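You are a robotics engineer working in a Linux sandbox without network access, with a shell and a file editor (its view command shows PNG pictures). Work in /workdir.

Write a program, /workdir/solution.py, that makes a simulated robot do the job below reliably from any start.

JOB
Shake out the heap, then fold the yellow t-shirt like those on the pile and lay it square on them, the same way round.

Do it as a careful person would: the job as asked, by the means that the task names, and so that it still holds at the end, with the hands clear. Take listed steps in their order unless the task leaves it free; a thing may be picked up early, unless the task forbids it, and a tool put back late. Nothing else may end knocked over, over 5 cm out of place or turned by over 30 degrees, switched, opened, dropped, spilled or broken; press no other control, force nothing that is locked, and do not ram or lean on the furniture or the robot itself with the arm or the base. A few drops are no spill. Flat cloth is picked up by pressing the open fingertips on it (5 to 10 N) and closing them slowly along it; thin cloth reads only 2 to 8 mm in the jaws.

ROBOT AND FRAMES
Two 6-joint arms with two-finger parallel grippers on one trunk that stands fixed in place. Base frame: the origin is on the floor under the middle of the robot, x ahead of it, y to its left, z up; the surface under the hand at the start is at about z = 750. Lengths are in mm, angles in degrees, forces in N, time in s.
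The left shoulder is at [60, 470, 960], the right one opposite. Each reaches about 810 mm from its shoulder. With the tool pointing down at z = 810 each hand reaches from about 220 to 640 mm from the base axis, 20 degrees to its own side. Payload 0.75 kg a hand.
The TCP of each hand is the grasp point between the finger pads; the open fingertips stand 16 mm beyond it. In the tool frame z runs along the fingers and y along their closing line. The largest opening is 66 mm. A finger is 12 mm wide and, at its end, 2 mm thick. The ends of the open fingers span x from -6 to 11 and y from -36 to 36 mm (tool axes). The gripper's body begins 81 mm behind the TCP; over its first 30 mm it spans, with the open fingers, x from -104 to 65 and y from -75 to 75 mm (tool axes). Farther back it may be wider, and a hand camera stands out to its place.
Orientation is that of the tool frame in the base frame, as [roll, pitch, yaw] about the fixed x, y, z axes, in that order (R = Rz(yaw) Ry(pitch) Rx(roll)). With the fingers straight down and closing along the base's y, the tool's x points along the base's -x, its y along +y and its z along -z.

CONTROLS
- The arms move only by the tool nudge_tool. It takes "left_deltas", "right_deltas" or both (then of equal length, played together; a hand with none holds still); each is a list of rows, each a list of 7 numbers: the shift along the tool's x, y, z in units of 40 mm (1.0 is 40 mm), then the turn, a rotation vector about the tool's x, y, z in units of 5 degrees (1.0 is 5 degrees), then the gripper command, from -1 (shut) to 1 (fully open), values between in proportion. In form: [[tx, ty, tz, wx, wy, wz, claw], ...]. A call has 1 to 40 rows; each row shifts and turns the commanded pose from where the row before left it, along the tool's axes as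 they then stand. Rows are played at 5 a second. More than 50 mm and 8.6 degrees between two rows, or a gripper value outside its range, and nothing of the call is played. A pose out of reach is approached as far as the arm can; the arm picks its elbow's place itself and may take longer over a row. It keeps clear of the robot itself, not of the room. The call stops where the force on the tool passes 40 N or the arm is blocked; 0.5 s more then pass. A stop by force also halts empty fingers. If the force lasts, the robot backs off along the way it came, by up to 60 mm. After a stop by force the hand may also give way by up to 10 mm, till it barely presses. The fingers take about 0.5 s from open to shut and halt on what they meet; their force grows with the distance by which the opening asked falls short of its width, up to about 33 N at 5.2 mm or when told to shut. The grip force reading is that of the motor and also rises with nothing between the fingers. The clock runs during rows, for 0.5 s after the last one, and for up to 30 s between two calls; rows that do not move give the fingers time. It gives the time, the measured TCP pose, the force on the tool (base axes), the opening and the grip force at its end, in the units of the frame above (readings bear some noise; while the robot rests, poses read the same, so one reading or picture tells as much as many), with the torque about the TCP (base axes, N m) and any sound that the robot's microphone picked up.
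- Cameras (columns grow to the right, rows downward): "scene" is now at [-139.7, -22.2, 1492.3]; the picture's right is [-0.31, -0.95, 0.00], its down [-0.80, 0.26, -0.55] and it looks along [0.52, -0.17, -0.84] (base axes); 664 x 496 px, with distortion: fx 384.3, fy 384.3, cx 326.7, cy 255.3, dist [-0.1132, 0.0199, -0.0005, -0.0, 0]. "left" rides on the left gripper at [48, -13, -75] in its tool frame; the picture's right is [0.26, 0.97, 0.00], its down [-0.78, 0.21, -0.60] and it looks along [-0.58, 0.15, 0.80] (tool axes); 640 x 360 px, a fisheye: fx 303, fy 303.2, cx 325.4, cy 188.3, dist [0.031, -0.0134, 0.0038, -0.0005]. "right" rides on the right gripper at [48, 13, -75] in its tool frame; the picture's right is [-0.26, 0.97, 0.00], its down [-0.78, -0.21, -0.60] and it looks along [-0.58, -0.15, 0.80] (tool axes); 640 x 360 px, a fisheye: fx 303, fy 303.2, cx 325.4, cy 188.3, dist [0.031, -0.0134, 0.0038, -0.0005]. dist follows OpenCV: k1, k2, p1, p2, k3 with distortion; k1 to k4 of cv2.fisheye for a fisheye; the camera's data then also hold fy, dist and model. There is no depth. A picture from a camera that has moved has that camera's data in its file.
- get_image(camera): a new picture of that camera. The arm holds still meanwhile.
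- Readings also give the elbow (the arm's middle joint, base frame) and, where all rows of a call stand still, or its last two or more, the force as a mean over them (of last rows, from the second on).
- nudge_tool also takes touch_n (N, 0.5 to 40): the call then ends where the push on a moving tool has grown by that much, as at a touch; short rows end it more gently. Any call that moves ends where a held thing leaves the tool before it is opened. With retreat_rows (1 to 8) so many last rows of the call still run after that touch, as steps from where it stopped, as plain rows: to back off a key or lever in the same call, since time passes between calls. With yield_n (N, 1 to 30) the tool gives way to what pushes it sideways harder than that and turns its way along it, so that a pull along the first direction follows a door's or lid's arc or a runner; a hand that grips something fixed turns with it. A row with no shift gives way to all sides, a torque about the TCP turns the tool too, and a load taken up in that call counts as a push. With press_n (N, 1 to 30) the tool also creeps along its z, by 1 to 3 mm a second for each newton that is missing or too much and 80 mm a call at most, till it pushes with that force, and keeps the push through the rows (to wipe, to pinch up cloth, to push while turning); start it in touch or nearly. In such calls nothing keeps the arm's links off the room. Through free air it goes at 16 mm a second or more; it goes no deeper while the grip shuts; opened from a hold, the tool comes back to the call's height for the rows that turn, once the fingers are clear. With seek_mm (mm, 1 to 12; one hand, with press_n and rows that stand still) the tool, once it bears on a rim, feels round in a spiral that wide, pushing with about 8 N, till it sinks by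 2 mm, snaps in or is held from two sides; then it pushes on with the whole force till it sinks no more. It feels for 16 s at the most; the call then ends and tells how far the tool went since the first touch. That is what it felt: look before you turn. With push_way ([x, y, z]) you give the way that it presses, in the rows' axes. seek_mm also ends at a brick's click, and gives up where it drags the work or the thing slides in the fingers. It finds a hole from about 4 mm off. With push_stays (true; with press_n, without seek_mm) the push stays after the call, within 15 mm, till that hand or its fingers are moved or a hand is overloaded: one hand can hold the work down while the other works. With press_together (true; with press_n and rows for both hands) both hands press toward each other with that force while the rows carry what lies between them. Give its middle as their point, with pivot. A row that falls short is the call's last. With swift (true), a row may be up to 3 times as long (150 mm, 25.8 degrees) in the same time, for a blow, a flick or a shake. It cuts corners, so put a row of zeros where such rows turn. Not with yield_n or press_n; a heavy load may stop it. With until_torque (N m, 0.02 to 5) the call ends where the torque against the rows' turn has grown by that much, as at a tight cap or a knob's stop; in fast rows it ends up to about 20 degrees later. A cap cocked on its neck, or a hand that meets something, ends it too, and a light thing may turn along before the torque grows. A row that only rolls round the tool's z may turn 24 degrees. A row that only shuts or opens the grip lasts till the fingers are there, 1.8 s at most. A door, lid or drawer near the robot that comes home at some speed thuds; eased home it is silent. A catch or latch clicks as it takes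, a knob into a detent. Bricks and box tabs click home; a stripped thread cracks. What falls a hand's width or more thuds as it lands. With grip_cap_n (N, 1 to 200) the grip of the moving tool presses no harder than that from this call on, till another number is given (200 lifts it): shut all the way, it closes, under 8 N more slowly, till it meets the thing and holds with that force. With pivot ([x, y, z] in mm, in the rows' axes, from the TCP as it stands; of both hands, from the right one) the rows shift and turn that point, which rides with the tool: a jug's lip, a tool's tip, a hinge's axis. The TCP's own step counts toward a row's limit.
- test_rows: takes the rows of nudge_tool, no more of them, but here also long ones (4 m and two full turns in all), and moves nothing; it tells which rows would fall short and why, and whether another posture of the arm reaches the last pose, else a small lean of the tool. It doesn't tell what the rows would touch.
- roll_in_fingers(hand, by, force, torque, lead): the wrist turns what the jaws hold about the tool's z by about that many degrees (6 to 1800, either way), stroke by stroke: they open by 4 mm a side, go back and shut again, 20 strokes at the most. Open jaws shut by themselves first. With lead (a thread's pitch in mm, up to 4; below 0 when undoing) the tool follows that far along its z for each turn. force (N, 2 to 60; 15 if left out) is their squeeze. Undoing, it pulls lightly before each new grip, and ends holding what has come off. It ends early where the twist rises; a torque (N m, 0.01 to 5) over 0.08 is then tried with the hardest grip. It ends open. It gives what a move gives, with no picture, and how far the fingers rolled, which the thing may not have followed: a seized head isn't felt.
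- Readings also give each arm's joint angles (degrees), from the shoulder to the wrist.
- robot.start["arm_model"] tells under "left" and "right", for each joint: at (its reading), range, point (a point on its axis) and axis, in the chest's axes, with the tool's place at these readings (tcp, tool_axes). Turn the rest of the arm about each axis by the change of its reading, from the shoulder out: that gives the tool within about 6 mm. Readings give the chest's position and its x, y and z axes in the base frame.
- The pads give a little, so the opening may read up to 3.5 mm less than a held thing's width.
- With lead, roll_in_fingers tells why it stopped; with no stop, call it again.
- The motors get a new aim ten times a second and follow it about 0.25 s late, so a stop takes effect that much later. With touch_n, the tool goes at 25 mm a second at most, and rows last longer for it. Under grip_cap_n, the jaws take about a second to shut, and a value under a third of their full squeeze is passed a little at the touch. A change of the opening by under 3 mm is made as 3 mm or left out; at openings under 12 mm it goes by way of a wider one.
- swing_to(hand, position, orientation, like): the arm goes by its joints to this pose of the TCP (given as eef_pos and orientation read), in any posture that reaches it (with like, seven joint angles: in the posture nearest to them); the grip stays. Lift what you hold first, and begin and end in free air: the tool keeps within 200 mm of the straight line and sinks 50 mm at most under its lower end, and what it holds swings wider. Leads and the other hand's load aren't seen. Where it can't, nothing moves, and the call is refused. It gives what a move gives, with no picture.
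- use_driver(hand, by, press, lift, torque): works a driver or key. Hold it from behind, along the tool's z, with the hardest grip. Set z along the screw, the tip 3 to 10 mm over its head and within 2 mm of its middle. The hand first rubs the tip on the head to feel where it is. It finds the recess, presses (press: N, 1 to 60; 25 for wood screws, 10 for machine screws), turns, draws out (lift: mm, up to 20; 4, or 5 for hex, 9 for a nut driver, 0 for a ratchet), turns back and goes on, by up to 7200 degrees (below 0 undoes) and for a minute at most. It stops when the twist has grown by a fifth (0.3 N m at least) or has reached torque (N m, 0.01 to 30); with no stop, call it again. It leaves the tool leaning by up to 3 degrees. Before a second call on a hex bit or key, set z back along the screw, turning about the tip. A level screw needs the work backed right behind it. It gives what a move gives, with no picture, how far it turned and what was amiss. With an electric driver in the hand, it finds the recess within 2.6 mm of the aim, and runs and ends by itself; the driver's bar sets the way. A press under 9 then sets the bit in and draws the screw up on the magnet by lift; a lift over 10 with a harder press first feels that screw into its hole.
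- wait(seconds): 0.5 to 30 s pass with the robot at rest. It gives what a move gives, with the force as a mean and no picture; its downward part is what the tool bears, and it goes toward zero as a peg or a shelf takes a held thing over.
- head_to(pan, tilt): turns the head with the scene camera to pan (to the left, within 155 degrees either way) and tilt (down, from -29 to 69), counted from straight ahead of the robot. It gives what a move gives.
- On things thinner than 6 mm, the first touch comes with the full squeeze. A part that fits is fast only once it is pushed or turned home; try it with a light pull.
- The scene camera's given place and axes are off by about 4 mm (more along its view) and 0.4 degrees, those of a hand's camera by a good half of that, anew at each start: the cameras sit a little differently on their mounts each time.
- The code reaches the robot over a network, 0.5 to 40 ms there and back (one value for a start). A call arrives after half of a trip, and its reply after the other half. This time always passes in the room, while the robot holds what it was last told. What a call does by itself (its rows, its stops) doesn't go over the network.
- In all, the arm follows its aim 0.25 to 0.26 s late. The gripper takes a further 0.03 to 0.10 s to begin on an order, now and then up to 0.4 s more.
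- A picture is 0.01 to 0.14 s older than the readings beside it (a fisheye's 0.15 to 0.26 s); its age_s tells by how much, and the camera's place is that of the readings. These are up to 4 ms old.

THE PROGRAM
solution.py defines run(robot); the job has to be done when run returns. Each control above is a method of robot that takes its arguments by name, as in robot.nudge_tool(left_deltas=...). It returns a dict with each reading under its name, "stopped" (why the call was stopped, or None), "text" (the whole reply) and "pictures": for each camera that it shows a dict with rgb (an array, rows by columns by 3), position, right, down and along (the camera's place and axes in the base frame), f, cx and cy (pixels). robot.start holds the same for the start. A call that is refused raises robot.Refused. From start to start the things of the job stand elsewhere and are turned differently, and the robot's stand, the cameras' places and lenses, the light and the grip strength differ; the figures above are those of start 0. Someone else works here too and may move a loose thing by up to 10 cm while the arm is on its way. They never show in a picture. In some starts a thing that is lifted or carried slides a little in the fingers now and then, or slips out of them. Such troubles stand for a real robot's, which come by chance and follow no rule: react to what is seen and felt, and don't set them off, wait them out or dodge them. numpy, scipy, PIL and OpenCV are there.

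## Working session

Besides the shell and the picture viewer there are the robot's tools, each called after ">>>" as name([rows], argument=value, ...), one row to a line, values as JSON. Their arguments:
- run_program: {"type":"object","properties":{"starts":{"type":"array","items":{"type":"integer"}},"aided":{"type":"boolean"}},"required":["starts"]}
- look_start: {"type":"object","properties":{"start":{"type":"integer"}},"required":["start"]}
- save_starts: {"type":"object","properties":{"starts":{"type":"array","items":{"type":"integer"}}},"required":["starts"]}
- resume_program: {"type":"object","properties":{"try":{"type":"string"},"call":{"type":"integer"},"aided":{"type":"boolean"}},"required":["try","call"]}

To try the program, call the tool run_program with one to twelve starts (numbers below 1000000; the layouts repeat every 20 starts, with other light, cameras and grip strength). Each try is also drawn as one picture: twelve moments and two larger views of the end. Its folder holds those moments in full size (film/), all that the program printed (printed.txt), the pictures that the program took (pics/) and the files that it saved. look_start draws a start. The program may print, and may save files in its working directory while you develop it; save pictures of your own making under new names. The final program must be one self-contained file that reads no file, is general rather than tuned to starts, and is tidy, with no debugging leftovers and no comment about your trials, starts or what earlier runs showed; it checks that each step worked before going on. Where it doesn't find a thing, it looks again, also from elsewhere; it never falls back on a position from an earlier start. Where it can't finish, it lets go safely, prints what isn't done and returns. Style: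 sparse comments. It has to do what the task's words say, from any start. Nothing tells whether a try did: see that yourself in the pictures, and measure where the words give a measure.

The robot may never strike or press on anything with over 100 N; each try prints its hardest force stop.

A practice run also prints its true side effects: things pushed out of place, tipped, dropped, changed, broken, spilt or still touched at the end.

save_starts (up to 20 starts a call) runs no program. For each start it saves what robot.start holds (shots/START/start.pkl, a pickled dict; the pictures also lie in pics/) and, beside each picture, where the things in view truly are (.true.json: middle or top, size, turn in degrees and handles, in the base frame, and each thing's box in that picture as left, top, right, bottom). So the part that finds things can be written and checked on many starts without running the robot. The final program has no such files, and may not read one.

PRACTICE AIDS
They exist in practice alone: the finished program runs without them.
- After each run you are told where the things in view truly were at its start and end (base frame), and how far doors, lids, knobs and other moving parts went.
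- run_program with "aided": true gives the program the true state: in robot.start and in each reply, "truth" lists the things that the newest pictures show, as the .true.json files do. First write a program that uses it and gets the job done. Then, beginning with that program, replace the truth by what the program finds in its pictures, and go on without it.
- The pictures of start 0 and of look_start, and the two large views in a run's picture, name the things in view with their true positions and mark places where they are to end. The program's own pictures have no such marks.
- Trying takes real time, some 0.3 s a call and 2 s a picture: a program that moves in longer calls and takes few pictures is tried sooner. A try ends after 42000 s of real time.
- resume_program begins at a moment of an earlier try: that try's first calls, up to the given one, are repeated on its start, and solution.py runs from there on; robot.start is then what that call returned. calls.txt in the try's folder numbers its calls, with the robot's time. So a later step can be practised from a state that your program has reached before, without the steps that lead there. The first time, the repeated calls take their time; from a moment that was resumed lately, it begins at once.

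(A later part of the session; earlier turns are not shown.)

```bash
cd /workdir; cat m/b_vis.py
```

```text
# ---------------------------------------------------------------- seeing

RES = 2.0
XS, YS = np.arange(1000, 150, -RES), np.arange(800, -800, -RES)


def project(pic, points):
    d = np.asarray(points, float) - pic['position']
    x, y, z = d @ pic['right'], d @ pic['down'], d @ pic['along']
    k = np.asarray(pic['dist'], float)
    if pic.get('model') == 'fisheye':
        r = np.hypot(x, y) + 1e-9
        t = np.arctan2(r, z)
        s = t * (1 + k[0] * t**2 + k[1] * t**4 + k[2] * t**6 + k[3] * t**8) / r
        u, v = x * s, y * s
    else:
        x, y = x / np.maximum(z, 1e-3), y / np.maximum(z, 1e-3)
        r2 = x * x + y * y
        s = 1 + k[0] * r2 + k[1] * r2**2 + k[4] * r2**3
        u = x * s + 2 * k[2] * x * y + k[3] * (r2 + 2 * x * x)
        v = y * s + k[2] * (r2 + 2 * y * y) + 2 * k[3] * x * y
    return np.stack([pic['f'] * u + pic['cx'], pic.get('fy', pic['f']) * v + pic['cy']], -1)


def sample(pic, xy, z):
    uv = project(pic, np.dstack([xy, np.broadcast_to(z, xy.shape[:2])])).astype(np.float32)
    return cv2.remap(np.ascontiguousarray(pic['rgb']), uv[..., 0], uv[..., 1], cv2.INTER_LINEAR).astype(np.float32)


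def to_xy(px):
    px = np.asarray(px, float)
    return np.stack([XS[0] - RES * px[..., 1], YS[0] - RES * px[..., 0]], -1)


def to_px(xy):
    xy = np.asarray(xy, float)
    return np.stack([(YS[0] - xy[..., 1]) / RES, (XS[0] - xy[..., 0]) / RES], -1)


GRID = np.dstack(np.meshgrid(XS, YS, indexing='ij'))


def top_view(pic, z):
    """The picture laid out on the level z, in units of the table's colour."""
    im = sample(pic, GRID, z)
    (c0, r0), (c1, r1) = to_px([[750, 350], [250, -350]]).astype(int)
    table = im[r0:r1:3, c0:c1:3].reshape(-1, 3)
    return im / np.median(table[table[:, 2] >= np.percentile(table[:, 2], 60)], 0)


def table_mask(pic):
    light = cv2.morphologyEx((top_view(pic, TABLE)[..., 0] > .6).astype(np.uint8), cv2.MORPH_OPEN, np.ones((9, 9)))
    top = max(cv2.findContours(light, cv2.RETR_EXTERNAL, cv2.CHAIN_APPROX_SIMPLE)[0], key=cv2.contourArea)
    return cv2.fillConvexPoly(0 * light, cv2.convexHull(top), 1)


def yellow(im):
    r, g, b = im[..., 0] + 1e-3, im[..., 1], im[..., 2]
    m = (b < 0.68 * r) & (g > 0.70 * r) & (r > 0.2)
    return cv2.morphologyEx(m.astype(np.uint8), cv2.MORPH_OPEN, np.ones((3, 3), np.uint8))


def corners(pose, hu, hv):
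    e, n = axes(pose[2])
    return np.array([pose[:2] + su * hu * e + sv * hv * n for su, sv in ((1, 1), (-1, 1), (-1, -1), (1, -1))])


def shirt_mask(pic, pile, z):
    m = yellow(top_view(pic, z))
    cam = np.asarray(pic['position'])
    hidden = [cam[:2] + (corners(pile, hu, hv) - cam[:2]) * (cam[2] - z) / (cam[2] - top)
              for top, hu, hv in ((750, 134, 124), (810, 124, 104))]
    cv2.fillConvexPoly(m, cv2.convexHull(to_px(np.vstack(hidden)).astype(np.int32)), 0)
    count, labels, stats, middles = cv2.connectedComponentsWithStats(m)
    near = [i for i in range(1, count)
            if abs(to_xy(middles[i])[1]) < 500 and to_xy(middles[i])[0] < 850 and stats[i, 4] > 1500]
    return ndi.binary_fill_holes(labels == max(near, key=lambda i: stats[i, 4], default=-1)).astype(np.uint8)


def outline(mask):
    c = max(cv2.findContours(mask, cv2.RETR_EXTERNAL, cv2.CHAIN_APPROX_NONE)[0], key=len)[:, 0]
    return to_xy(ndi.gaussian_filter1d(c.astype(float), 1.5, axis=0, mode='wrap'))


def edge_points(scene, mask, thick, eye):
    """The cloth's silhouette as another camera at eye would see it, with outward normals."""
    C = outline(mask)[::3]
    t = np.roll(C, -2, 0) - np.roll(C, 2, 0)
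    N = np.stack([t[:, 1], -t[:, 0]], -1) / (np.linalg.norm(t, axis=1, keepdims=True) + 1e-9)
    N *= np.sign(((C - C.mean(0)) * N).sum())

    def height(cam):
        away = C - cam[:2]
        return TABLE + 2 + (thick - 2) * np.clip(.3 + (N * away).sum(1) / np.linalg.norm(away, axis=1), 0, 1)
    cam = np.asarray(scene['position'])
    C = cam[:2] + (C - cam[:2]) * ((cam[2] - height(cam)) / (cam[2] - TABLE - thick / 2))[:, None]
    shown = C[:, 0] > 228
    return np.column_stack([C, height(np.asarray(eye))])[shown], np.column_stack([N, 0 * N[:, 0]])[shown]


def cloth_or_ground(pic, spread=1.):
    """1 where a hand's camera shows cloth, -1 where it shows the table, 0 on the fingers."""
    im = cv2.GaussianBlur(pic['rgb'], (0, 0), 1).astype(np.float32) + 1e-3
    light = im[..., 0] / np.percentile(im[..., 0], 85)
    pale, warm = im[..., 2] / im[..., 0], (im[..., 1] > .66 * im[..., 0]) & (light > 0.15)
    cloth = warm & (pale < min(.6, np.median(np.r_[pale[warm & (pale < .6)], .6]) + spread))
    above_fingers = np.arange(len(im))[:, None] < 95
    return cloth.astype(np.float32) - (~cloth & ((light > 0.35) | above_fingers & (light > 0.05)))


def find_tip(pic, guess, way, z):
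    """The cloth's outermost point along way near guess, in a hand's picture, or None."""
    d = np.dstack(np.meshgrid(*[np.arange(-45., 46)] * 2))
    cloth = ndi.binary_opening(sample(dict(pic, rgb=cloth_or_ground(pic, .16)), guess + d, z) > .5, np.ones((7, 7)))
    edge = d[cloth & ~ndi.binary_erosion(cloth) & (np.linalg.norm(d, axis=-1) < 32)]
    if len(edge) < 15:
        return None
    merit = edge @ way - (edge ** 2).sum(1) / 60
    return guess + edge[merit > merit.max() - 1.5].mean(0)


def hand_offset(pic, tip, P, N):
    """How far the fingertips truly are from where they are read: fits the hand camera's pose to the cloth's edge."""
    side = cloth_or_ground(pic)
    x, prior = np.zeros(6), np.array([7, 7, 3, 3, 3, 3.])

    def seen(y, Q):
        return project(pic, tip + (Q - tip - y[:3]) @ rot(y[3:], 1))
    for reach in (44, 30, 20, 12, 8, 6):
        uv = seen(x, P)
        normal = (seen(x, P + np.cross([0, 0, 1], N)) - uv)[:, ::-1] * [1, -1]
        normal *= (np.sign((normal * (seen(x, P + N) - uv)).sum(1)) / (np.linalg.norm(normal, axis=1) + 1e-9))[:, None]
        line = (uv[:, None] + np.arange(-reach - 4, reach + 5)[:, None] * normal[:, None]).astype(np.float32)
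        profile = cv2.remap(side, line[..., 0], line[..., 1], cv2.INTER_LINEAR)
        edge = ndi.correlate1d(profile, np.array([1, 1, 1, 1, 0, -1, -1, -1, -1]) / 8, axis=1)[:, 4:-4]
        k = np.argmax(edge - 0.2 * abs(np.arange(-reach, reach + 1)) / reach, 1)
        good = edge[np.arange(len(k)), k] > 0.7
        if good.sum() < 15:
            return None
        target = (uv + (k - reach)[:, None] * normal)[good]
        sigma, soft = 750 / np.linalg.norm(P[good] - pic['position'], axis=1) + 0.5, max(1, reach / 8)

        def residual(y):
            r = ((seen(y, P[good]) - target) * normal[good]).sum(1) / sigma
            return np.r_[0.35 * np.sign(r) * soft * np.sqrt(np.log1p((r / soft) ** 2)), y / prior]
        x = least_squares(residual, x, max_nfev=8).x
    return x


def far_ends(C):
    """The two points of an outline that lie farthest apart, each with the way it points."""
    apart = np.linalg.norm(C[:, None] - C, axis=-1)
    right, left = sorted(C[list(np.unravel_index(apart.argmax(), apart.shape))], key=lambda p: p[1])
    a = heading(left - right)
    near = C[np.linalg.norm(C - left, axis=1) < 50]
    return {'left': (near[(near @ dirv(a - 50)).argmax()], dirv(a - 50), -9 * dirv(a - 10)),
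            'right': (right, -dirv(a), 9 * dirv(a))}


def third_corner(C):
    """The point that lies farthest from the line between the far ends, and the end that is farther from it."""
    ends = [p for p, _, _ in far_ends(C).values()]
    corner = C[abs(local(C, ends[0], heading(ends[1] - ends[0]))[1]).argmax()]
    both = sorted((corner, max(ends, key=lambda p: np.linalg.norm(p - corner))), key=lambda p: -p[1])
    ways = [dirv(heading(p - C[np.linalg.norm(C - p, axis=1) < 60].mean(0))) for p in both]
    return {h: (p, way, -12 * way) for h, p, way in zip(HANDS, both, ways)}


def find_hem(C, depth=120):
    """How well the outline shows a hem, a straight edge of the body's width with square corners, and its heading."""
    def cover(t, off, low, high):
        best, i = np.zeros(12), (t - low) / (high - low) * 12
        on = (i >= 0) & (i < 12)
        np.maximum.at(best, i[on].astype(int), np.exp(-(off[on] / 9) ** 2))
        return best.mean()
    found = [(0, 0)]
    for a in range(-180, 180, 3):
        u, v = local(C, 0, a)
        top = np.percentile(u, 93)
        band = v[(u > top - depth) & (u < top - 25)]
        if len(band) < 20 or np.ptp(band) < 250:
            continue
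        mid = (band.max() + band.min()) / 2
        left, right = np.median(band[band > mid]), np.median(band[band < mid])
        edge = u[(u > top - 30) & (v < left - 20) & (v > right + 20)]
        if 250 < left - right < 360 and len(edge) >= 20:
            hem = np.median(edge)
            sides = cover(u, v - left, hem - depth, hem - 15) * cover(u, v - right, hem - depth, hem - 15)
            found.append(((cover(v, u - hem, right + 15, left - 15) ** 2 * sides) ** .25, a))
    return max(found)


def end_corners(C, a, apart=45):
    u = C @ dirv(a)
    edge = C[u > np.percentile(u, 93) - 60]
    ways = sorted((dirv(a + apart), dirv(a - apart)), key=lambda way: -way[1])
    return {h: (edge[(edge @ way).argmax()], way, -13 * way) for h, way in zip(HANDS, ways)}


def hem_corners(C, a, face_up):
    """The hem's corners, each for the hand that will lay the shirt on its front, or None if the arms would cross."""
    corners = end_corners(C, a)
    left, right = corners.values()
    if (wrap(heading(left[1]) - a) < 0) == face_up:
        return corners
    if abs(wrap(a, 180)) > 62:
        return {'left': right, 'right': left}
    return None if face_up else corners


def side_points(C, origin, a):
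    """The hem's right corner and a point of the same side below the sleeve."""
    u, v = local(C, origin, a)
    side = C[(v < 0) & (abs(u + 235) < 10)].mean(0)
    return {'left': (side, dirv(a - 90), 13 * dirv(a + 90)), 'right': end_corners(C, a)['right']}


def sleeve_tips(C, origin, a):
    upper = C[local(C, origin, a)[0] < -250]
    ways = {h: dirv(a + SIDE[h] * 120) for h in HANDS}
    return {h: (upper[(upper @ way).argmax()], way, -12 * way) for h, way in ways.items()}


def strip_frame(C, a=0, depth=(30, 380)):
    """The middle of the hem and the heading from the collar to the hem, from the two side edges."""
    for _ in range(3):
        e, n = axes(a)
        u, v = C @ e, C @ n
        hem = np.percentile(u, 95)
        band = (u < hem - depth[0]) & (u > max(hem - depth[1], u.min() + 50))
        mid = (v[band].max() + v[band].min()) / 2
        sides = [np.polyfit(u[on] - hem, v[on], 1) for on in (band & (v > mid), band & (v < mid))]
        origin = hem * e + (sides[0][1] + sides[1][1]) / 2 * n
        a += np.degrees(np.arctan((sides[0][0] + sides[1][0]) / 2))
    return origin, a


def collar(C, origin, a):
    u, v = local(C, origin, a)
    near = v[u < u.min() + 16]
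    return origin + (u.min() + 8) * dirv(a) + (near.max() + near.min()) / 2 * dirv(a + 90)


def packet_frame(C, a):
    """The collar of a folded shirt and the heading from there to the middle of the fold."""
    a += wrap(cv2.minAreaRect(C.astype(np.float32))[2] - a, 90)
    neck = collar(C, C.mean(0), a)
    u, v = local(C, neck, a)
    near_fold = v[abs(u - u.max() + 45) < 15]
    return neck, a + heading([u.max() - 45, np.percentile(near_fold, [15, 85]).mean()])


def local(C, origin, a):
    e, n = axes(a)
    return (C - origin) @ e, (C - origin) @ n


def half_width(u, v, at):
    return np.percentile(np.r_[0, v[(abs(u - at) < 10) & (v > 0)]], 80)


def motif(pic, z, middle, radius):
    """The points of the white print near middle."""
    im = top_view(pic, z)
    cloth = yellow(im)
    inside = ndi.binary_fill_holes(cloth) & (cloth == 0) & (im[..., 2] > .8 * im[..., 0])
    return GRID[inside & (np.linalg.norm(GRID - middle, axis=-1) < radius)]
```

```bash
cd /workdir; cat m/b2_board.py; cat m/c_push.py
```

```text
BOARD = np.array([130., 120.])


def lookup(im, xy):
    px = to_px(xy)
    return ndi.map_coordinates(im, [px[..., 1], px[..., 0]], order=1)


def ring(inset, count=24):
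    t, (hu, hv) = np.linspace(-1, 1, count), BOARD - inset
    return np.concatenate([np.column_stack(np.broadcast_arrays(u * hu, v * hv))
                           for u, v in ((t, 1), (t, -1), (1, t), (-1, t))])


def placed(poses, points):
    return poses[..., None, :2] + turned(points, poses[..., None, 2])


def around(pose, shifts, turns):
    return pose + np.stack(np.meshgrid(shifts, shifts, turns), -1).reshape(-1, 3)


def find_board(pic, last=None):
    """Middle and collar heading of the pile's board, a slate face in a light rim, or None."""
    im = top_view(pic, TABLE + 12)
    r, g, b = im[..., 0], im[..., 1], im[..., 2]
    slate = (r > .2) & (r < .6) & (b > .93 * r) & (g > np.where(r > .3, .97, 1.04) * r) & (abs(g - b) < .1 * g)
    cloth = ndi.binary_fill_holes(yellow(im)).astype(np.float32)
    band = cv2.blur((slate & (GRID[..., 0] > 215)) * cv2.dilate(cloth, np.ones((31, 31), np.uint8)), (5, 5))
    bare = cv2.blur((b > .6) * (1 - cloth), (5, 5))
    seeds = GRID[::5, ::5][((cv2.blur(cloth, (90, 90)) > .4) & (cv2.blur(band, (130, 130)) > .012))[::5, ::5]]
    poses = np.array([(*p, a) for p in seeds for a in range(0, 90, 6)]).reshape(-1, 3)
    score = (lookup(band - bare, placed(poses, ring(15, 12))) - lookup(band, placed(poses, ring(-5, 12)))).mean(-1)
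    top = top_view(pic, PILE_TOP - 6)
    while len(poses) and score.max() > 0:
        pose = poses[score.argmax()].copy()
        score[np.linalg.norm(poses[:, :2] - pose[:2], axis=1) < 60] = 0
        white = GRID[(top[..., 2] > .8 * top[..., 0]) & (np.linalg.norm(GRID - pose[:2], axis=-1) < 85)]
        if last is None and len(white) < 200:
            continue
        far_end = heading(pose[:2] - white.mean(0)) if last is None else last[2]
        pose[2] = wrap(far_end + wrap(pose[2] - far_end, 90))
        for step in (3, 1):
            near = around(pose, step * np.arange(-5., 6), step * np.arange(-2, 2.1, .5))
            face = placed(near, ring(10))
            rise = (lookup(r, placed(near, ring(2.5))) - lookup(r, face)).clip(-.1, .35)
            rim = (lookup(band, face) * (rise + .1)).mean(-1)
            pose = near[rim.argmax()]
        if rim.max() > .08:
            return pose
    return None


# ---------------------------------------------------------------- sliding the board

RIM = np.array([(x, y) for x in (-1, -.5, 0, .5, 1) for y in (-1, -.5, 0, .5, 1) if max(abs(x), abs(y)) == 1]) * BOARD
FINGERS = np.array([(-24., -36), (-24, 0), (-24, 36)])
FIRST, SPACING = np.array([300., -555, -52.5]), np.array([15, 15, 7.5])
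POSES = FIRST + SPACING * np.moveaxis(np.indices((19, 29, 15)), 0, -1)
HOPELESS = 30.
OFF, PEN = 59, 8
HEM = np.array([632., 5])
FLAT_SHIRT = np.array([(10, 165), (-270, 165), (-290, 205), (-430, 205),
                       (-430, -205), (-290, -205), (-270, -165), (10, -165)])
PACKET = np.array([(-110, 95), (-370, 95), (-370, -95), (-110, -95)])


def compose(p, d):
    return np.concatenate([placed(p, d[..., None, :2])[..., 0, :], p[..., 2:] + d[..., 2:]], -1)


def stroke_table():
    """Contact points with their edge's normal, and the board's motion every 10 mm, in the board's frame."""
    contacts, motions = [], []
    for edge in range(4):
        e, n = axes(90 * edge)
        for along in np.linspace(-80, 80, 9):
            a = np.degrees(-along / 20000) * 10 * np.arange(28)
            contacts.append([*(along * n - BOARD[edge % 2] * e), 90 * edge])
            motions.append(np.column_stack([np.cumsum([[0, 0], *turned(10 * e, (a[1:] + a[:-1]) / 2)], 0), a]))
    return np.array(contacts)[:, None], np.array(motions)


CONTACTS, MOTIONS = stroke_table()


def clearance(mask):
    d = ndi.distance_transform_edt(mask == 0) * RES if mask.any() else np.full(mask.shape, 999.)

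    def at(xy):
        c = np.round(to_px(xy)).astype(int)
        return d[c[..., 1].clip(0, d.shape[0] - 1), c[..., 0].clip(0, d.shape[1] - 1)]
    return at


def clearance_of(polygon):
    return clearance(cv2.fillPoly(np.zeros(GRID.shape[:2], np.uint8), [to_px(polygon).astype(np.int32)], 1))


def can_push(K, pitch):
    w = K[..., :2] - turned(np.array([WRIST * np.sin(np.radians(pitch)), 0]), K[..., 2]) - SHOULDER['right'][:2]
    z = TABLE + WRIST * np.cos(np.radians(pitch)) - SHOULDER['right'][2]
    d, ahead = np.sqrt((w ** 2).sum(-1) + z * z), np.cos(np.radians(K[..., 2]))
    return (d > 208) & (d < 574) & (K[..., 0] - (24 + 2.6 * pitch) * ahead > 256 - 20 * abs(ahead))


def off_radial(K):
    return abs(wrap(K[..., 2] - heading(np.moveaxis(K[..., :2] - SHOULDER['right'][:2], -1, 0))))


def read(values, Q):
    index = ((Q - FIRST) / SPACING).reshape(-1, 3).T
    return ndi.map_coordinates(values, index, order=1, cval=HOPELESS).reshape(Q.shape[:-1])


def stretch_of_left(Q):
    """How far the left hand has to reach to lay the shirt on a board."""
    return distance('left', placed(Q, np.array([[140., 70], [-20, 70]]))).max(-1)


def astray(Q, home):
    """1 where a board would no longer count as in its place."""
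    return np.maximum(np.linalg.norm(Q[..., :2] - home[:2], axis=-1) / 50, abs(Q[..., 2] - home[2]) / 30)


class Slider:
    """Plans the right hand's strokes that take the board aside, then within reach of both hands, then back home."""

    def __init__(self, table, home):
        self.home, self.on_table = home, clearance(1 - table)
        self.off_flat, self.off_packet = clearance_of(HEM + FLAT_SHIRT), clearance_of(HEM + PACKET)
        rim = placed(POSES, RIM)
        self.margin = np.minimum(15 + self.on_table(rim) - clearance(table)(rim), rim[..., 0] - 200).min(-1)
        Q, _, cost = self.strokes(POSES.reshape(-1, 3), 2)
        possible = np.nonzero(cost < np.inf)
        start, end, cost = possible[0], Q[possible], cost[possible]
        self.values = {}
        for goal in (Slider.back, Slider.near, Slider.aside):
            best = self.values[goal] = np.minimum(goal(self, POSES), HOPELESS)
            for _ in range(4):
                np.minimum.at(best.reshape(-1), start, cost + read(ndi.gaussian_filter(best, .4), end))

    def back(self, Q):
        return (astray(Q, self.home) / .62) ** 4

    def near(self, Q):
        on_packet = np.maximum(12 - self.off_packet(placed(Q, RIM)).min(-1), 0)
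        return read(self.values[Slider.back], Q) + (np.maximum(stretch_of_left(Q) - 765, 0) / 22) ** 2 + on_packet

    def aside(self, Q):
        return read(self.values[Slider.near], Q) + np.maximum(5 - self.off_flat(placed(Q, RIM)), 0).sum(-1)

    def strokes(self, poses, every):
        """The board's and the hand's poses along every stroke, and what it costs to go that far."""
        Q = compose(poses[..., None, None, :], MOTIONS[:, ::every])
        K = compose(Q, CONTACTS)
        margin = read(self.margin, Q)
        ok = (margin >= np.minimum(margin[..., :1], 0)) & (self.on_table(placed(K[..., :1, :], FINGERS)).min(-1) > 4)
        leaning, upright = (np.logical_and.accumulate(ok & can_push(K, pitch), -1) for pitch in (14, 0))
        # Pushed straight away from the shoulder, the fingertips dive and jam on the table.
        off = np.minimum.accumulate(off_radial(K) + np.minimum(np.arange(K.shape[-2]) * every, 8), -1)
        cost = np.where(leaning, 1, 1.5) + np.maximum(80 - off, 0) / PEN
        return Q, K, np.where((leaning | upright) & (off > OFF), cost, np.inf)

    def plan(self, pose, goal, off_cloth):
        """The hand's poses along the best stroke, or None if staying is better."""
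        Q, K, cost = self.strokes(pose, 1)
        room = off_cloth(placed(Q, RIM)).min(-1)
        free = (room >= min(room[0, 0], 10)) & (off_cloth(placed(K[:, :1], FINGERS)).min(-1) > 14)
        cost += read(ndi.gaussian_filter(self.values[goal], .4), Q)
        cost = np.where(np.logical_and.accumulate(free, 1), cost, np.inf)[:, 2:]
        i, j = np.unravel_index(cost.argmin(), cost.shape)
        return K[i, :j + 3] if cost[i, j] < min(goal(self, pose), HOPELESS) else None


def stroke(arms, K, h='right'):
    """Pushes the board's edge with both fingertips along the poses K."""
    pitch = 14 if can_push(K, 14).all() else 0
    flip, way = rot([0, 0, 1], 180 * (off_radial(K[0]) > 95)), dirv(K[-1, 2])

    def at(k, back, z):
        pose = v3(k[:2] - back * dirv(k[2]), z), tool(k[2], pitch) @ flip, 66
        return {h: fit(h, *pose)} if z > 850 else {h: pose, 'step': 46 if z > 770 else 25}
    arms.move(at(K[0], 24, 900), at(K[0], 24, 790), {}, at(K[0], 24, 753), touching=True)
    if arms.pose(h)[0][2] < 761:
        z = 753 + np.clip(.4 * (arms.state[h + '_contact_force'][2] - 4), 0, 4) * (off_radial(K[0]) < 85)
        arms.move(at(K[0], 24, z), *[at(k, 3, z) for k in [*K[:-1:2], K[-1]]], {}, touching=True)
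        behind = np.clip(-arms.lag(h)[:2] @ way, 0, 20)
        if behind > 4:
            arms.move(at(K[-1], 3 - behind, z), touching=True)
    arms.move({h: by(v3(-22 * way, 8))}, {h: by(v3(-10 * way, 170))})
    arms.park()
```

```bash
cd /workdir; sed -n 1,260p m/d_job.py
```

```text
# ---------------------------------------------------------------- the job

def pair(middle, half, z, pitch, a=0):
    return {h: outward(h, v3(middle + SIDE[h] * half * dirv(a + 90), z), pitch) for h in HANDS}


def other(h):
    return HANDS[h == 'left']


def within_reach(tips):
    return all(distance(h, p) < 735 for h, (p, _, _) in tips.items())


def lies_flat(C, origin, a, shaken):
    """Whether an outline is that of a spread shirt in its place; asks less once it has been shaken again."""
    (u, v), area = local(C, origin, a), cv2.contourArea(C.astype(np.float32))
    hem = half_width(u, v, -20) + half_width(u, -v, -20)
    print('flat', area / 1000, hem, u.min(), origin, a)  #D
    smooth = area > 131000 and hem > 288 or shaken > 1 and area > 122000
    return smooth and u.min() < -400 and abs(a) < 10 and np.linalg.norm(origin - HEM) < 40


class Job:
    def __init__(self, robot):
        self.robot, self.arms = robot, Arms(robot)
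        self.board = self.slider = self.pic = self.mask = None
        self.thick, self.pushed, self.laid, self.doubted = 8, False, False, False

    def survey(self, thick=8):
        """Finds the board and the shirt with the hands out of the way, turning the head if one is missing."""
        for pan in (None, -20, 20, 0):
            if pan is not None:
                self.robot.head_to(pan=pan, tilt=50)
            pic = self.arms.picture()
            board = find_board(pic, self.board)
            print('board', board, 'true', self.robot.true('shirt board'))  #D
            if board is None:
                continue
            self.board = board
            if not self.slider or not self.pushed and astray(board, self.slider.home) > .3:
                self.slider = Slider(table_mask(pic), board)
            if self.laid:
                self.pic, self.mask = pic, np.zeros(GRID.shape[:2], np.uint8)
                return None
            if shirt_mask(pic, board, TABLE).any():
                return self.look(thick, pic)
        raise Trouble('the shirt or the pile is not in sight')

    def look(self, thick, pic=None):
        self.pic, self.thick = pic or self.arms.picture(), thick
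        self.mask = shirt_mask(self.pic, self.board, TABLE + thick / 2)
        if not self.mask.any():
            raise Trouble('the shirt is not in sight')
        return outline(self.mask)

    # -- the board

    def slide_board(self, goal):
        """Pushes the board stroke by stroke as long as that serves the slider's goal."""
        for _ in range(7):
            self.survey(24)
            plans = (self.slider.plan(self.board, goal, clearance(ndi.minimum_filter(self.mask, size))) for size in (1, 19))
            K = next((K for K in plans if K is not None), None)
            if K is None:
                return
            print('goal', goal.__name__, self.slider.home, 'plan', K[0].round(), K[-1].round(), 'off', off_radial(K[0]))  #D
            self.pushed = True
            stroke(self.arms, K)
        self.survey(24)

    def bring_near(self):
        self.slide_board(Slider.near)
        if stretch_of_left(self.board) > 815:
            raise Trouble('the pile could not be brought within reach of both hands')

    def push_back(self):
        if self.pushed:
            self.slide_board(Slider.back)
            if astray(self.board, self.slider.home) > .9:
                raise Trouble('the pile is not back in its place')

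    def to_board(self, p):
        return (abs(np.array(local(p, self.board[:2], self.board[2]))) - BOARD).max()

    # -- gripping

    def hover(self, targets, opening, gap):
        self.arms.move(*[{h: fit(h, v3(p, z) - gap * R[:, 2], R, opening) for h, (p, R) in targets.items()}
                         for z in (855, TABLE + 20 + gap / 3)])

    def line_up(self, targets, opening):
        """Hovers over the targets (hand: place, orientation) and corrects them by the hands' cameras."""
        self.hover(targets, opening, 60)
        fixed = {}
        for h, (p, R) in targets.items():
            pic = self.arms.picture(h)
            edge = edge_points(self.pic, self.mask, self.thick, pic['position'])
            off = hand_offset(pic, self.arms.pose(h)[0], *edge)
            print('   align', h, off)  #D
            if off is None:
                if not self.doubted:
                    self.doubted = True
                    raise Trouble('the shirt is not where it was seen')
                off = np.zeros(6)
            fixed[h] = p - off[:2], rot(off[3:] * [1, 1, 0], -1) @ R
        return fixed

    def pinch(self, targets, opening, level):
        """Presses the open fingertips on the cloth and closes them along it."""
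        arms, down, slope = self.arms, {}, {}
        for h, (p, R) in targets.items():
            R = fit(h, v3(p, 742), R)[1]
            slope[h] = abs(R[2, 1]) / 2 + .02
            down[h] = v3(p, level + slope[h] * opening), R, opening
        arms.move({h: (p + [0, 0, 28], R, w) for h, (p, R, w) in down.items()}, dict(down, step=20), touching=True)
        for before, after in ((opening, 16), (16, 0)):
            arms.press(targets)
            closing = {h: by((0, 0, -2 - slope[h] * (before - after)), after) for h in targets}
            arms.move(dict(closing, rows=1 + (before - after) // 16), touching=True)
        arms.move(each(by((0, 0, 2), 0), targets))

    def take(self, targets, inward, opening, level=750, dip=2, shift=8, least=.6):
        """Pinches edges with both hands; one that caught too little tries again. Returns where they took hold."""
        targets, empty = {h: (p, dipped(R, inward[h], dip)) for h, (p, R) in targets.items()}, list(targets)
        for _ in range(3):
            self.pinch({h: targets[h] for h in empty}, opening, level)
            empty = [h for h in empty if self.arms.width(h) <= least]
            if not empty:
                return {h: p for h, (p, _) in targets.items()}
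            print('   RETRY', empty)  #D
            self.arms.move(each(by((0, 0, 14), 20), empty), each(by((0, 0, 30), opening), empty))
            for h in empty:
                targets[h] = targets[h][0] + shift * inward[h], dipped(targets[h][1], inward[h], 4)
        raise Trouble('the fingers caught no cloth')

    def take_tips(self, tips, opening, z, pitch=15):
        """tips gives each hand a point of the outline, the way it points and the grip's offset from it."""
        targets = {h: (p + offset, outward(h, v3(p + offset, 742), pitch)[1]) for h, (p, _, offset) in tips.items()}
        inward = {h: offset / np.linalg.norm(offset) for h, (_, _, offset) in tips.items()}
        self.hover(targets, 50, 24)
        for h, (p, way, offset) in tips.items():
            tip = find_tip(self.arms.picture(h), p, way, z)
            print('   tip', h, p, tip)  #D
            if tip is None:
                raise Trouble('the shirt is not where it was seen')
            targets[h] = tip + offset + np.clip(25 - self.to_board(p + offset), 0, 16) * inward[h], targets[h][1]
        self.take(targets, inward, opening, dip=3)
        self.arms.move(each(by((0, 0, 90)), tips))
        self.still_held(tips)

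    def still_held(self, hands=HANDS):
        if not all(self.arms.holds(h) for h in hands):
            raise Trouble('the cloth slipped from a hand')

    def stretch(self, middle, z, pitch, slack, span):
        """Lifts the cloth and moves the hands apart, more slowly near the expected span, till it holds them back."""
        arms = self.arms
        half = min(np.linalg.norm(arms.aim['left'][0] - arms.aim['right'][0]) / 2 + slack, span / 2 - 10)
        arms.move(pair(middle, half, z, pitch))
        while half < 290:
            half += np.clip(span / 2 - half, 11, 30)
            arms.move(pair(middle, half, z, pitch))
            self.still_held()
            pull = (arms.lag('right') - arms.lag('left'))[1]
            if pull > 15:
                return half - (pull - 8) / 2
        return half

    def set_down(self):
        """Lays down whatever the hands hold, drawn out on the middle of the table, and clears them."""
        arms = self.arms
        holding = [h for h in HANDS if arms.holds(h)]
        lifted = any(arms.aim[h][0][2] > 870 for h in holding)
        if lifted and len(holding) == 1:
            h = holding[0]
            arms.withdraw([other(h)])
            arms.move({h: outward(h, (430, 65 - SIDE[h] * 110, 1200), 55)}, {}, {},
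                      {h: outward(h, (430, 65 + SIDE[h] * 200, 800), 10)})
        elif lifted:
            half = np.linalg.norm(arms.aim['left'][0] - arms.aim['right'][0]) / 2
            arms.move(pair((540, 40), half, 1130, 50), pair((300, 40), half, 800, 35))
        arms.withdraw()

    def twice(self, step, *args):
        try:
            return step(*args)
        except Trouble as trouble:
            print('Trying again:', trouble)
            print(traceback.format_exc())  #D
            self.set_down()
        return step(*args)

    # -- spreading

    def draw_in(self, tips):
        """Picks the cloth up with the nearer hand alone and draws it out across the middle of the table."""
        h = min(HANDS, key=lambda h: distance(h, tips[h][0]))
        p, way, offset = tips[h]
        self.take_tips({h: (p, way, 2 * offset)}, 40, TABLE + 8)
        self.arms.move({h: by((0, 0, 60))})
        self.set_down()

    def hang(self, tips, slack=20, span=440):
        """Stretches the cloth between two points and lays it down with the lower edge away from the robot."""
        arms, y = self.arms, HEM[1] + 65
        self.take_tips(tips, 36, TABLE + 8)
        half = self.stretch((480, y), 1200, 55, slack, span)
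        arms.move(pair((620, y), half, 1100, 55), pair((290, y), half, 790, 0))
        self.still_held()
        arms.move(each(by(opening=40)), each(by((0, 0, 25), back=50)), each(by((0, 0, 45))))
        arms.park()

    def shake_by_hem(self, tips):
        """Shakes the shirt by the corners of its hem and draws it out flat, hem away from the robot."""
        arms = self.arms
        self.take_tips(tips, 38, TABLE + 3)
        half = self.stretch(HEM - [270, 0], 1230, 45, -10, 284) - 4

        def at(u, z, pitch=30):
            return pair(HEM + [u, 0], half, z, pitch)
        arms.move(*[leg for z in (1300, 1190, 1300, 1190) for leg in (at(-270, z, 45), {})], at(-270, 1240, 45), swift=True)
        arms.move(at(-420, 1200), {}, at(-380, 1120), at(-60, 830), at(0, 768))
        self.still_held()
        arms.move(each(by(opening=24)), each(by((22, 0, 8))), each(by((0, 0, 60), back=20)))
        arms.park()

    def spread(self):
        """Works on the shirt till it lies flat on its front, hem away from the robot, and returns its frame."""
        last, shaken, failed = None, 0, 0
        for _ in range(14):
            self.slide_board(Slider.aside)
            C = outline(self.mask)
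            score, a = find_hem(C)
            print('hem', score * 100, a, 'area', self.mask.sum() * RES ** 2 / 1000)  #D
            options = {'ends': (self.hang, far_ends(C)), 'alone': (self.draw_in, far_ends(C))}
            if score > .75:
                C = self.look(8, self.pic)
                origin, a = strip_frame(C, a, (30, 180))
                face_up = len(motif(self.pic, TABLE + 4, origin - 270 * dirv(a), 90)) > 400
                face_up = face_up != self.robot.lie(last)  #D
                if not face_up and lies_flat(C, origin, a, shaken):
                    return origin, a
                corners = hem_corners(C, a, face_up)
                if corners:
                    options = {'hem': (self.shake_by_hem, corners), **options}
                if face_up and not corners:
                    options = {'side': (self.hang, side_points(C, origin, a), -10, 230), **options}
                elif last == 'hem' and local(C, origin, a)[0].min() < -380:
                    options = {'sleeves': (self.hang, sleeve_tips(C, origin, a)), **options}
            elif last == 'ends':
                options = {'third': (self.hang, third_corner(C)), **options}
            names = [name for name, (_, tips, *_) in options.items() if name == 'alone' or within_reach(tips)]
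            last = names[failed % len(names)]
            print('choice', last, names)  #D
            try:
                options[last][0](*options[last][1:])
                shaken, failed = shaken + (last == 'hem'), 0
```

```bash
cd /workdir; sed -n 260,490p m/d_job.py; cat m/dbg.py
```

```text
                shaken, failed = shaken + (last == 'hem'), 0
            except Trouble as trouble:
                print('Trying again:', trouble)
                print(traceback.format_exc())  #D
                last, failed = None, failed + ('not where' not in str(trouble))
                self.set_down()
        raise Trouble('the shirt would not lie flat')

    # -- folding

    def edge(self, h, origin, a):
        """The shirt's heading and its outline along that heading and out toward the hand's side."""
        C = self.look(8)
        a = heading(origin - collar(C, origin, a))
        u, v = local(C, origin, a)
        print('measure', a, [round(half_width(u, s * v, t)) for t in (-35, -120, -215, -290, -330, -385) for s in (1, -1)])  #D
        if abs(np.percentile(u, 92)) > 30 or u.min() > -385:
            raise Trouble('the shirt no longer lies straight')
        return a, u, SIDE[h] * v

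    def turn_in(self, side, a, grips):
        """Turns in the edge on one side; grips gives hands a place on it, the way to go and how high to lift."""
        arms, n = self.arms, SIDE[side] * dirv(a + 90)
        pitches, targets = np.array([tool(a, t) for t in range(41)]), {}
        for h, (p, way, _) in grips.items():
            upright = pitches[reachable(h, v3(p + way, 770), pitches).argmax()]
            targets[h] = p, upright if h == side else outward(h, v3(p, 742))[1]
        targets = self.line_up(targets, 32)
        G = self.take(targets, each(-n), 32)

        def at(h, f, rise, z):
            p = v3(G[h] + f * grips[h][1], z + rise * grips[h][2])
            return fit(h, p, targets[h][1]) if h == side else outward(h, p, 22)
        arms.move(*[dict({h: at(h, *point) for h in grips}, step=30)
                    for point in ((.12, .6, 752), (.4, 1, 755), (.7, .95, 755), (1, 0, 768))])
        across = [h for h in grips if h != side]
        arms.move(each(by(opening=22), grips), each(by(v3(-15 * n, 12)), across), each(by(v3(-25 * n, 35)), across),
                  {h: by(v3(-28 * n, 5 if h == side else 30)) for h in grips}, {side: by((0, 0, 80))})
        arms.park()

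    def fold_side(self, side, origin, a):
        """Folds one side in: the hand of that side takes the hem's corner, the other one the sleeve."""
        a, u, v = self.edge(side, origin, a)
        e, n, near = dirv(a), SIDE[side] * dirv(a + 90), other(side)
        hem, sleeve = half_width(u, v, -35) - 4, min(half_width(u, v, -330) - 12, 218)
        if min(hem, sleeve) > 125:
            p = origin - 330 * e + sleeve * n
            while sleeve > 150 and (distance(near, p) > 728 or self.to_board(p) < 14):
                sleeve, p = sleeve - 2, p - 2 * n
            print('fold', side, hem, sleeve)  #D
            self.turn_in(side, a, {side: (origin - 30 * e + hem * n, (194 - 2 * hem) * n + 8 * e, min(.85 * (hem - 89), 62)),
                                   near: (p, (242 - 2 * sleeve) * n, .65 * (sleeve - 84))})

    def tuck_in(self, side, origin, a):
        """Turns in what still stands out on one side, and returns the shirt's heading."""
        for _ in range(3):
            a, u, v = self.edge(side, origin, a)
            width, at = max((half_width(u, v, at), at) for at in (-30, *range(-350, -269, 10)))
            if width < 106:
                break
            n = SIDE[side] * dirv(a + 90)
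            print('tuck', side, width, at)  #D
            self.turn_in(side, a, {side: (origin + at * dirv(a) + (width - 6) * n, -max(2 * width - 190, 42 if at == -30 else width - 44) * n,
                                          max(.8 * (width - 100), 24))})
        return a

    def fold_half(self, a, want=219):
        """Carries the hem up to the shoulders, turning the hands over with it."""
        arms = self.arms
        C = self.look(14)
        origin, a = strip_frame(C, a)
        (e, n), (u, v) = axes(a), local(C, origin, a)
        print('strip', origin, a, [round(half_width(u, s * v, t)) for t in (-28, -120, -215, -310, -385) for s in (1, -1)])  #D
        if u.min() > -380 or abs(v).max() > 140:
            raise Trouble('the shirt does not lie in a strip')
        targets = {h: (origin - 28 * e + SIDE[h] * (half_width(u, SIDE[h] * v, -28) - 18) * n, sideways(h, a, 18, 180))
                   for h in HANDS}
        G = self.take(self.line_up(targets, 50), {h: -SIDE[h] * n for h in HANDS}, 50, 758, dip=0, shift=4)

        def at(u, z, tilt, roll):
            return dict({h: fit(h, v3(G[h] + (u + 28) * e, z), sideways(h, a, tilt, roll)) for h in HANDS}, step=36)
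        arms.move(at(-28, 810, 25, 170), at(-28, 925, 45, 120))
        self.still_held()
        u, v = local(self.look(14), origin, a)
        top = u[abs(v) < 62].min()
        hem = top + 52
        arms.move(at(hem * .4, 905, 50, 90), at(hem * .78, 860, 45, 55), at(hem * .96, 815, 40, 40), at(hem, 783, 36, 36))
        for _ in range(2):
            self.still_held()
            u, v = local(self.look(30), origin, a)
            length = np.median(u[(abs(v) < 55) & (u > top + 150)]) - top
            print('top', top, 'length', length)  #D
            if abs(length - want) < 5:
                break
            hem += 1.5 * np.clip(want - length, -15, 15)
            arms.move(at(hem, 788, 36, 36), at(hem, 783, 36, 36))
        arms.move(each(by((0, 0, 5), 22), rows=2), dict({h: by(v3(SIDE[h] * 42 * n, 4)) for h in HANDS}, step=16),
                  each(by((0, 0, 60), back=30)))
        arms.park()
        return a

    def packet_is_neat(self, a):
        C = self.look(24)
        u, v = local(C, *packet_frame(C, a))
        widths = np.array([[half_width(u, s * v, at) for at in range(50, 200, 15)] for s in (1, -1)])
        print('neat', u.max() + 8, widths.round().astype(int).tolist())  #D
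        return 195 < u.max() + 8 < 262 and 60 < widths.min() and widths.max() < 125

    def turn_onto_pile(self, a, opening=64):
        """Lifts the packet by its fold, sets the collar on the pile's far end and lays it down chest up."""
        arms, C = self.arms, self.look(24)
        neck, a = packet_frame(C, a)
        (e, n), (u, v) = axes(a), local(C, neck, a)
        if not 180 < u.max() < 270:
            raise Trouble('the shirt no longer lies folded')

        def hand(h, a, side=0):
            return tool(a - SIDE[h] * 90, 26 + 4 * SIDE[h], SIDE[h] * side)
        seen = {}
        for h in HANDS:
            grip = np.median(u[(u > u.max() - 45) & (abs(SIDE[h] * v - 40) < 22)]) + 6 - opening / 2
            seen[h] = neck + grip * e + SIDE[h] * (half_width(u, SIDE[h] * v, grip - 11) - 22) * n
        targets = self.line_up({h: (seen[h], hand(h, a)) for h in HANDS}, opening)
        self.take(targets, each(-e), opening, 757, dip=4, shift=-5, least=4.8)
        error = {h: targets[h][0] - seen[h] for h in HANDS}
        held = {h: local(arms.pose(h)[0][:2] - error[h], neck - 8 * e, a) for h in HANDS}
        print('packet', neck, a, 'held', np.array([held[h] for h in HANDS]).ravel(), 'error', np.ravel(list(error.values())))  #D
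        trim = each(np.zeros(3))

        def at(frame, u, back, z, rise, side=0, opening=None):
            """back and rise count in lengths of the packet from the collar to each hand."""
            leg = {'step': 36}
            for h, (length, across) in held.items():
                p = placed(frame, np.array([[u - back * length, across + 7 * SIDE[h] + 6 * (frame is self.board)]]))[0] + error[h]
                leg[h] = fit(h, v3(p, z + rise * length) + trim[h], hand(h, frame[2], side), opening)
            return leg

        def make_up():
            self.still_held()
            n = v3(dirv(self.board[2] + 90))
            squeeze = (arms.lag('left') - arms.lag('right')) @ n / 2
            trim.update({h: SIDE[h] * squeeze * n - arms.lag(h) for h in HANDS})
        table = np.r_[neck - 8 * e, a]
        arms.move(*[at(table, 0, f - 1, z, rise) for f, z, rise in ((.02, 800, 0), (.25, 765, .65), (.6, 775, 1), (.6, 850, 1))])
        self.still_held()
        arms.move(at(self.board + [0, 50, 0], 138, 0, 860, 1), dict(at(self.board, 138, 0, 855, 1), step=12),
                  at(self.board, 138, 0, 835, 1))
        moved = find_board(arms.picture(), self.board)
        print('at hang', moved, self.board)  #D
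        if moved is not None and astray(moved, self.board) > .5:
            self.board = moved
            arms.move(at(self.board, 138, 0, 835, 1))
        make_up()
        arms.move(at(self.board, 138, 0, 818, 1), {}, {})
        arms.picture()  #D
        arms.picture()  #D
        arms.move(at(self.board, 138, 0, 808, 1), at(self.board, 144, .18, 810, .88, 1), at(self.board, 149, .32, 814, .78, 2))
        arms.picture()  #D
        make_up()
        arms.move(*[at(self.board, 155, f, 820, rise, 8 * f) for f, rise in ((.5, .66), (.78, .33))])
        make_up()
        arms.move(*[at(self.board, 155, f, 820, rise, 8 * f) for f, rise in ((.94, .08), (1, .03))])
        arms.picture()  #D
        self.laid = True
        trim.update({h: trim[h] * [1, 1, 0] for h in HANDS})
        arms.move(dict(at(self.board, 127, 1, 838, 0, 0, opening), rows=4), at(self.board, 125, 1, 850, 0),
                  dict(at(self.board, 80, 1, 850, 0), step=16), at(self.board, 80, 1, 940, 0))
        arms.park()

    def check_pile(self):
        """Looks at the pile from above: it should show the print and be no larger than one folded shirt."""
        if not self.laid:
            raise Trouble('the shirt is not on the pile')
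        self.survey()
        arms, pile = self.arms, self.board
        R = tool(pile[2] - 90, -16)
        eye = v3(pile[:2] + 50 * dirv(pile[2] + 90), 1230)
        arms.move({'right': fit('right', eye - R @ [48, 13, -91], R, 66)}, {}, swift=True)
        pic = arms.picture('right')
        arms.park()
        d = np.dstack(np.meshgrid(*[np.arange(-220., 220, RES)] * 2))
        cloth = sample(dict(pic, rgb=cloth_or_ground(pic)), placed(pile, d), PILE_TOP + 18) > .5
        labels = ndi.label(ndi.binary_opening(ndi.binary_fill_holes(cloth), np.ones((7, 7))))[0]
        cloth = labels == max(labels[len(d) // 2, len(d) // 2], 1)
        size = sorted(cv2.minAreaRect(d[cloth].astype(np.float32))[1]) if cloth.any() else (0, 0)
        print('size', np.array(size), 'print', len(motif(self.pic, PILE_TOP + 30, pile[:2], 110)))  #D
        if not (164 < size[0] < 235 and 204 < size[1] < 275) or len(motif(self.pic, PILE_TOP + 30, pile[:2], 110)) < 400:
            raise Trouble('the shirt does not lie square on the pile')

    def fold_and_lay(self):
        self.robot.head_to(pan=0, tilt=50)
        self.arms.park()
        for last in (False, False, True):
            origin, a = self.spread()
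            try:
                for step in (self.fold_side, self.tuck_in):
                    for side in ('right', 'left'):
                        a = self.twice(step, side, origin, a) or a
                a = self.twice(self.fold_half, a)
                if not (self.packet_is_neat(a) or last):
                    print('Trying again: the fold is not neat')
                    self.twice(lambda: self.draw_in(end_corners(self.look(8), a + 180, 20)))
                    continue
                self.bring_near()
                return self.twice(self.turn_onto_pile, a)
            except Trouble as trouble:
                if last or self.laid:
                    raise
                print('Trying again:', trouble)
                print(traceback.format_exc())  #D
                self.set_down()


def run(robot):
    robot = Spy(robot)  #D
    job = Job(robot)
    choose(robot)  #D
    for step in (job.fold_and_lay, job.push_back, job.check_pile):
        try:
            step()
        except (Trouble, robot.Refused) as trouble:
            print('Not done:', trouble)
            print(traceback.format_exc())  #D
            try:
                job.set_down()
            except (Trouble, robot.Refused):
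                job.arms.withdraw()
    inspect(job)  #D

# ---------------------------------------------------------------- development only
import time, sys, traceback
LOG = open('log.txt', 'w')
def print(*a):
    LOG.write(' '.join(str(np.round(x, 1)) if isinstance(x, (float, np.floating, np.ndarray)) else str(x) for x in a) + '\n'); LOG.flush()
KNOWN = ('clock', 'left_', 'right_', 'chest', 'head pan', 'left joints allow', 'right joints allow')
class Spy:
    def __init__(s, robot):
        s.r = robot; s.start = robot.start; s.Refused = robot.Refused; s.n = 0; s.truth = robot.start.get('truth'); s.arms = None
    def __getattr__(s, name):
        def call(**k):
            f = sys._getframe(1); tags = []
            while f and f.f_code.co_name != 'run':
                if f.f_code.co_name not in ('move', 'picture', '<dictcomp>', '<listcomp>', 'call'): tags.append(f.f_code.co_name)
                if isinstance(f.f_locals.get('self'), Arms): s.arms = f.f_locals['self']
                f = f.f_back
            t = time.time(); r = getattr(s.r, name)(**k); s.n += name != 'get_image' or 1
            if r.get('truth') and (name != 'get_image' or k['camera'] == 'scene'): s.truth = r['truth']
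            print(f'#{s.n}', name, '<'.join(tags[:3]) + ('.' + k['camera'][0] if name == 'get_image' else ''), 'dt %.0f' % (time.time() - t), time.strftime('%H:%M'), 'clock', r.get('clock'), 'stop', r.get('stopped'))
            for l in r['text'].split('\n'):
                if not l.startswith(KNOWN) and l != 'taken': print('    TEXT', l)
            for h in HANDS:
                if h + '_deltas' not in k and k.get('hand') != h or 'left_eef_pos' not in r: continue
                R = Rot.from_euler('xyz', r[h + '_orientation'], degrees=True).as_matrix(); p = r[h + '_eef_pos'] + TIP * R[:, 2]
                print('   ', h[0], p.round().astype(int).tolist(), 'lag', (p - s.arms.aim[h][0]).round().astype(int).tolist(), 'F', np.round(r[h + '_contact_force']).astype(int).tolist(), 'w', r[h + '_gripper_width'], 'q', np.round(r[h + '_joint angles'][4:]).astype(int).tolist())
            if name == 'get_image' and k['camera'] == 'scene':
                for t in r.get('truth', []) or []:
                    if t.get('name') == 't-shirt': print('    T', np.array(t['own_corners'], int).tolist(), t['neck'], t['lies_open'], t['top_z'], '| c', t['centre'], np.array(t['corners'], int).tolist())
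            return r
        return call
    def lie(s, last):
        if not V.get('lie'): return False
        if last == 'hem': V['n'] = V.get('n', 0) + 1
        if V.get('n') == 2: V['lie'] = False
        return V.get('n') == 1
    def thing(s, name):
        return max((t for t in s.truth if t['name'] == name), key=lambda t: t['centre'][2])
    def true(s, name):
        if not any(t['name'] == name for t in s.truth or []): return None
        t = s.thing(name)
        return np.array([*t['centre'][:2], wrap(t['yaw'] + 90)])

def inspect(job):
    job.arms.picture()
    for t in job.robot.truth or []:
        if 'yaw' in t and 'shirt' in t['name']: print('END', t['name'], t['centre'], t['yaw'])

V = {}; LIE = (1, 3)
HOMES = [(400,-417),(457,-375),(427,-331),(419,-434),(455,-352),(435,-306),(497,-311),(371,-382),(467,-337),(382,-352),(624,-95),(423,-391),(418,-234),(470,-339),(382,-438),(484,-300),(493,-348),(407,-327),(503,-329),(401,-466)]
def layout(robot):
    t = robot.true('shirt board')
    return None if t is None else int(np.argmin(np.linalg.norm(np.array(HOMES) - t[:2], axis=1) + 0 * t[2]))
def choose(robot):
    s = layout(robot)
    V.update(lie=s in LIE)
    print('variant', s, V)
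```

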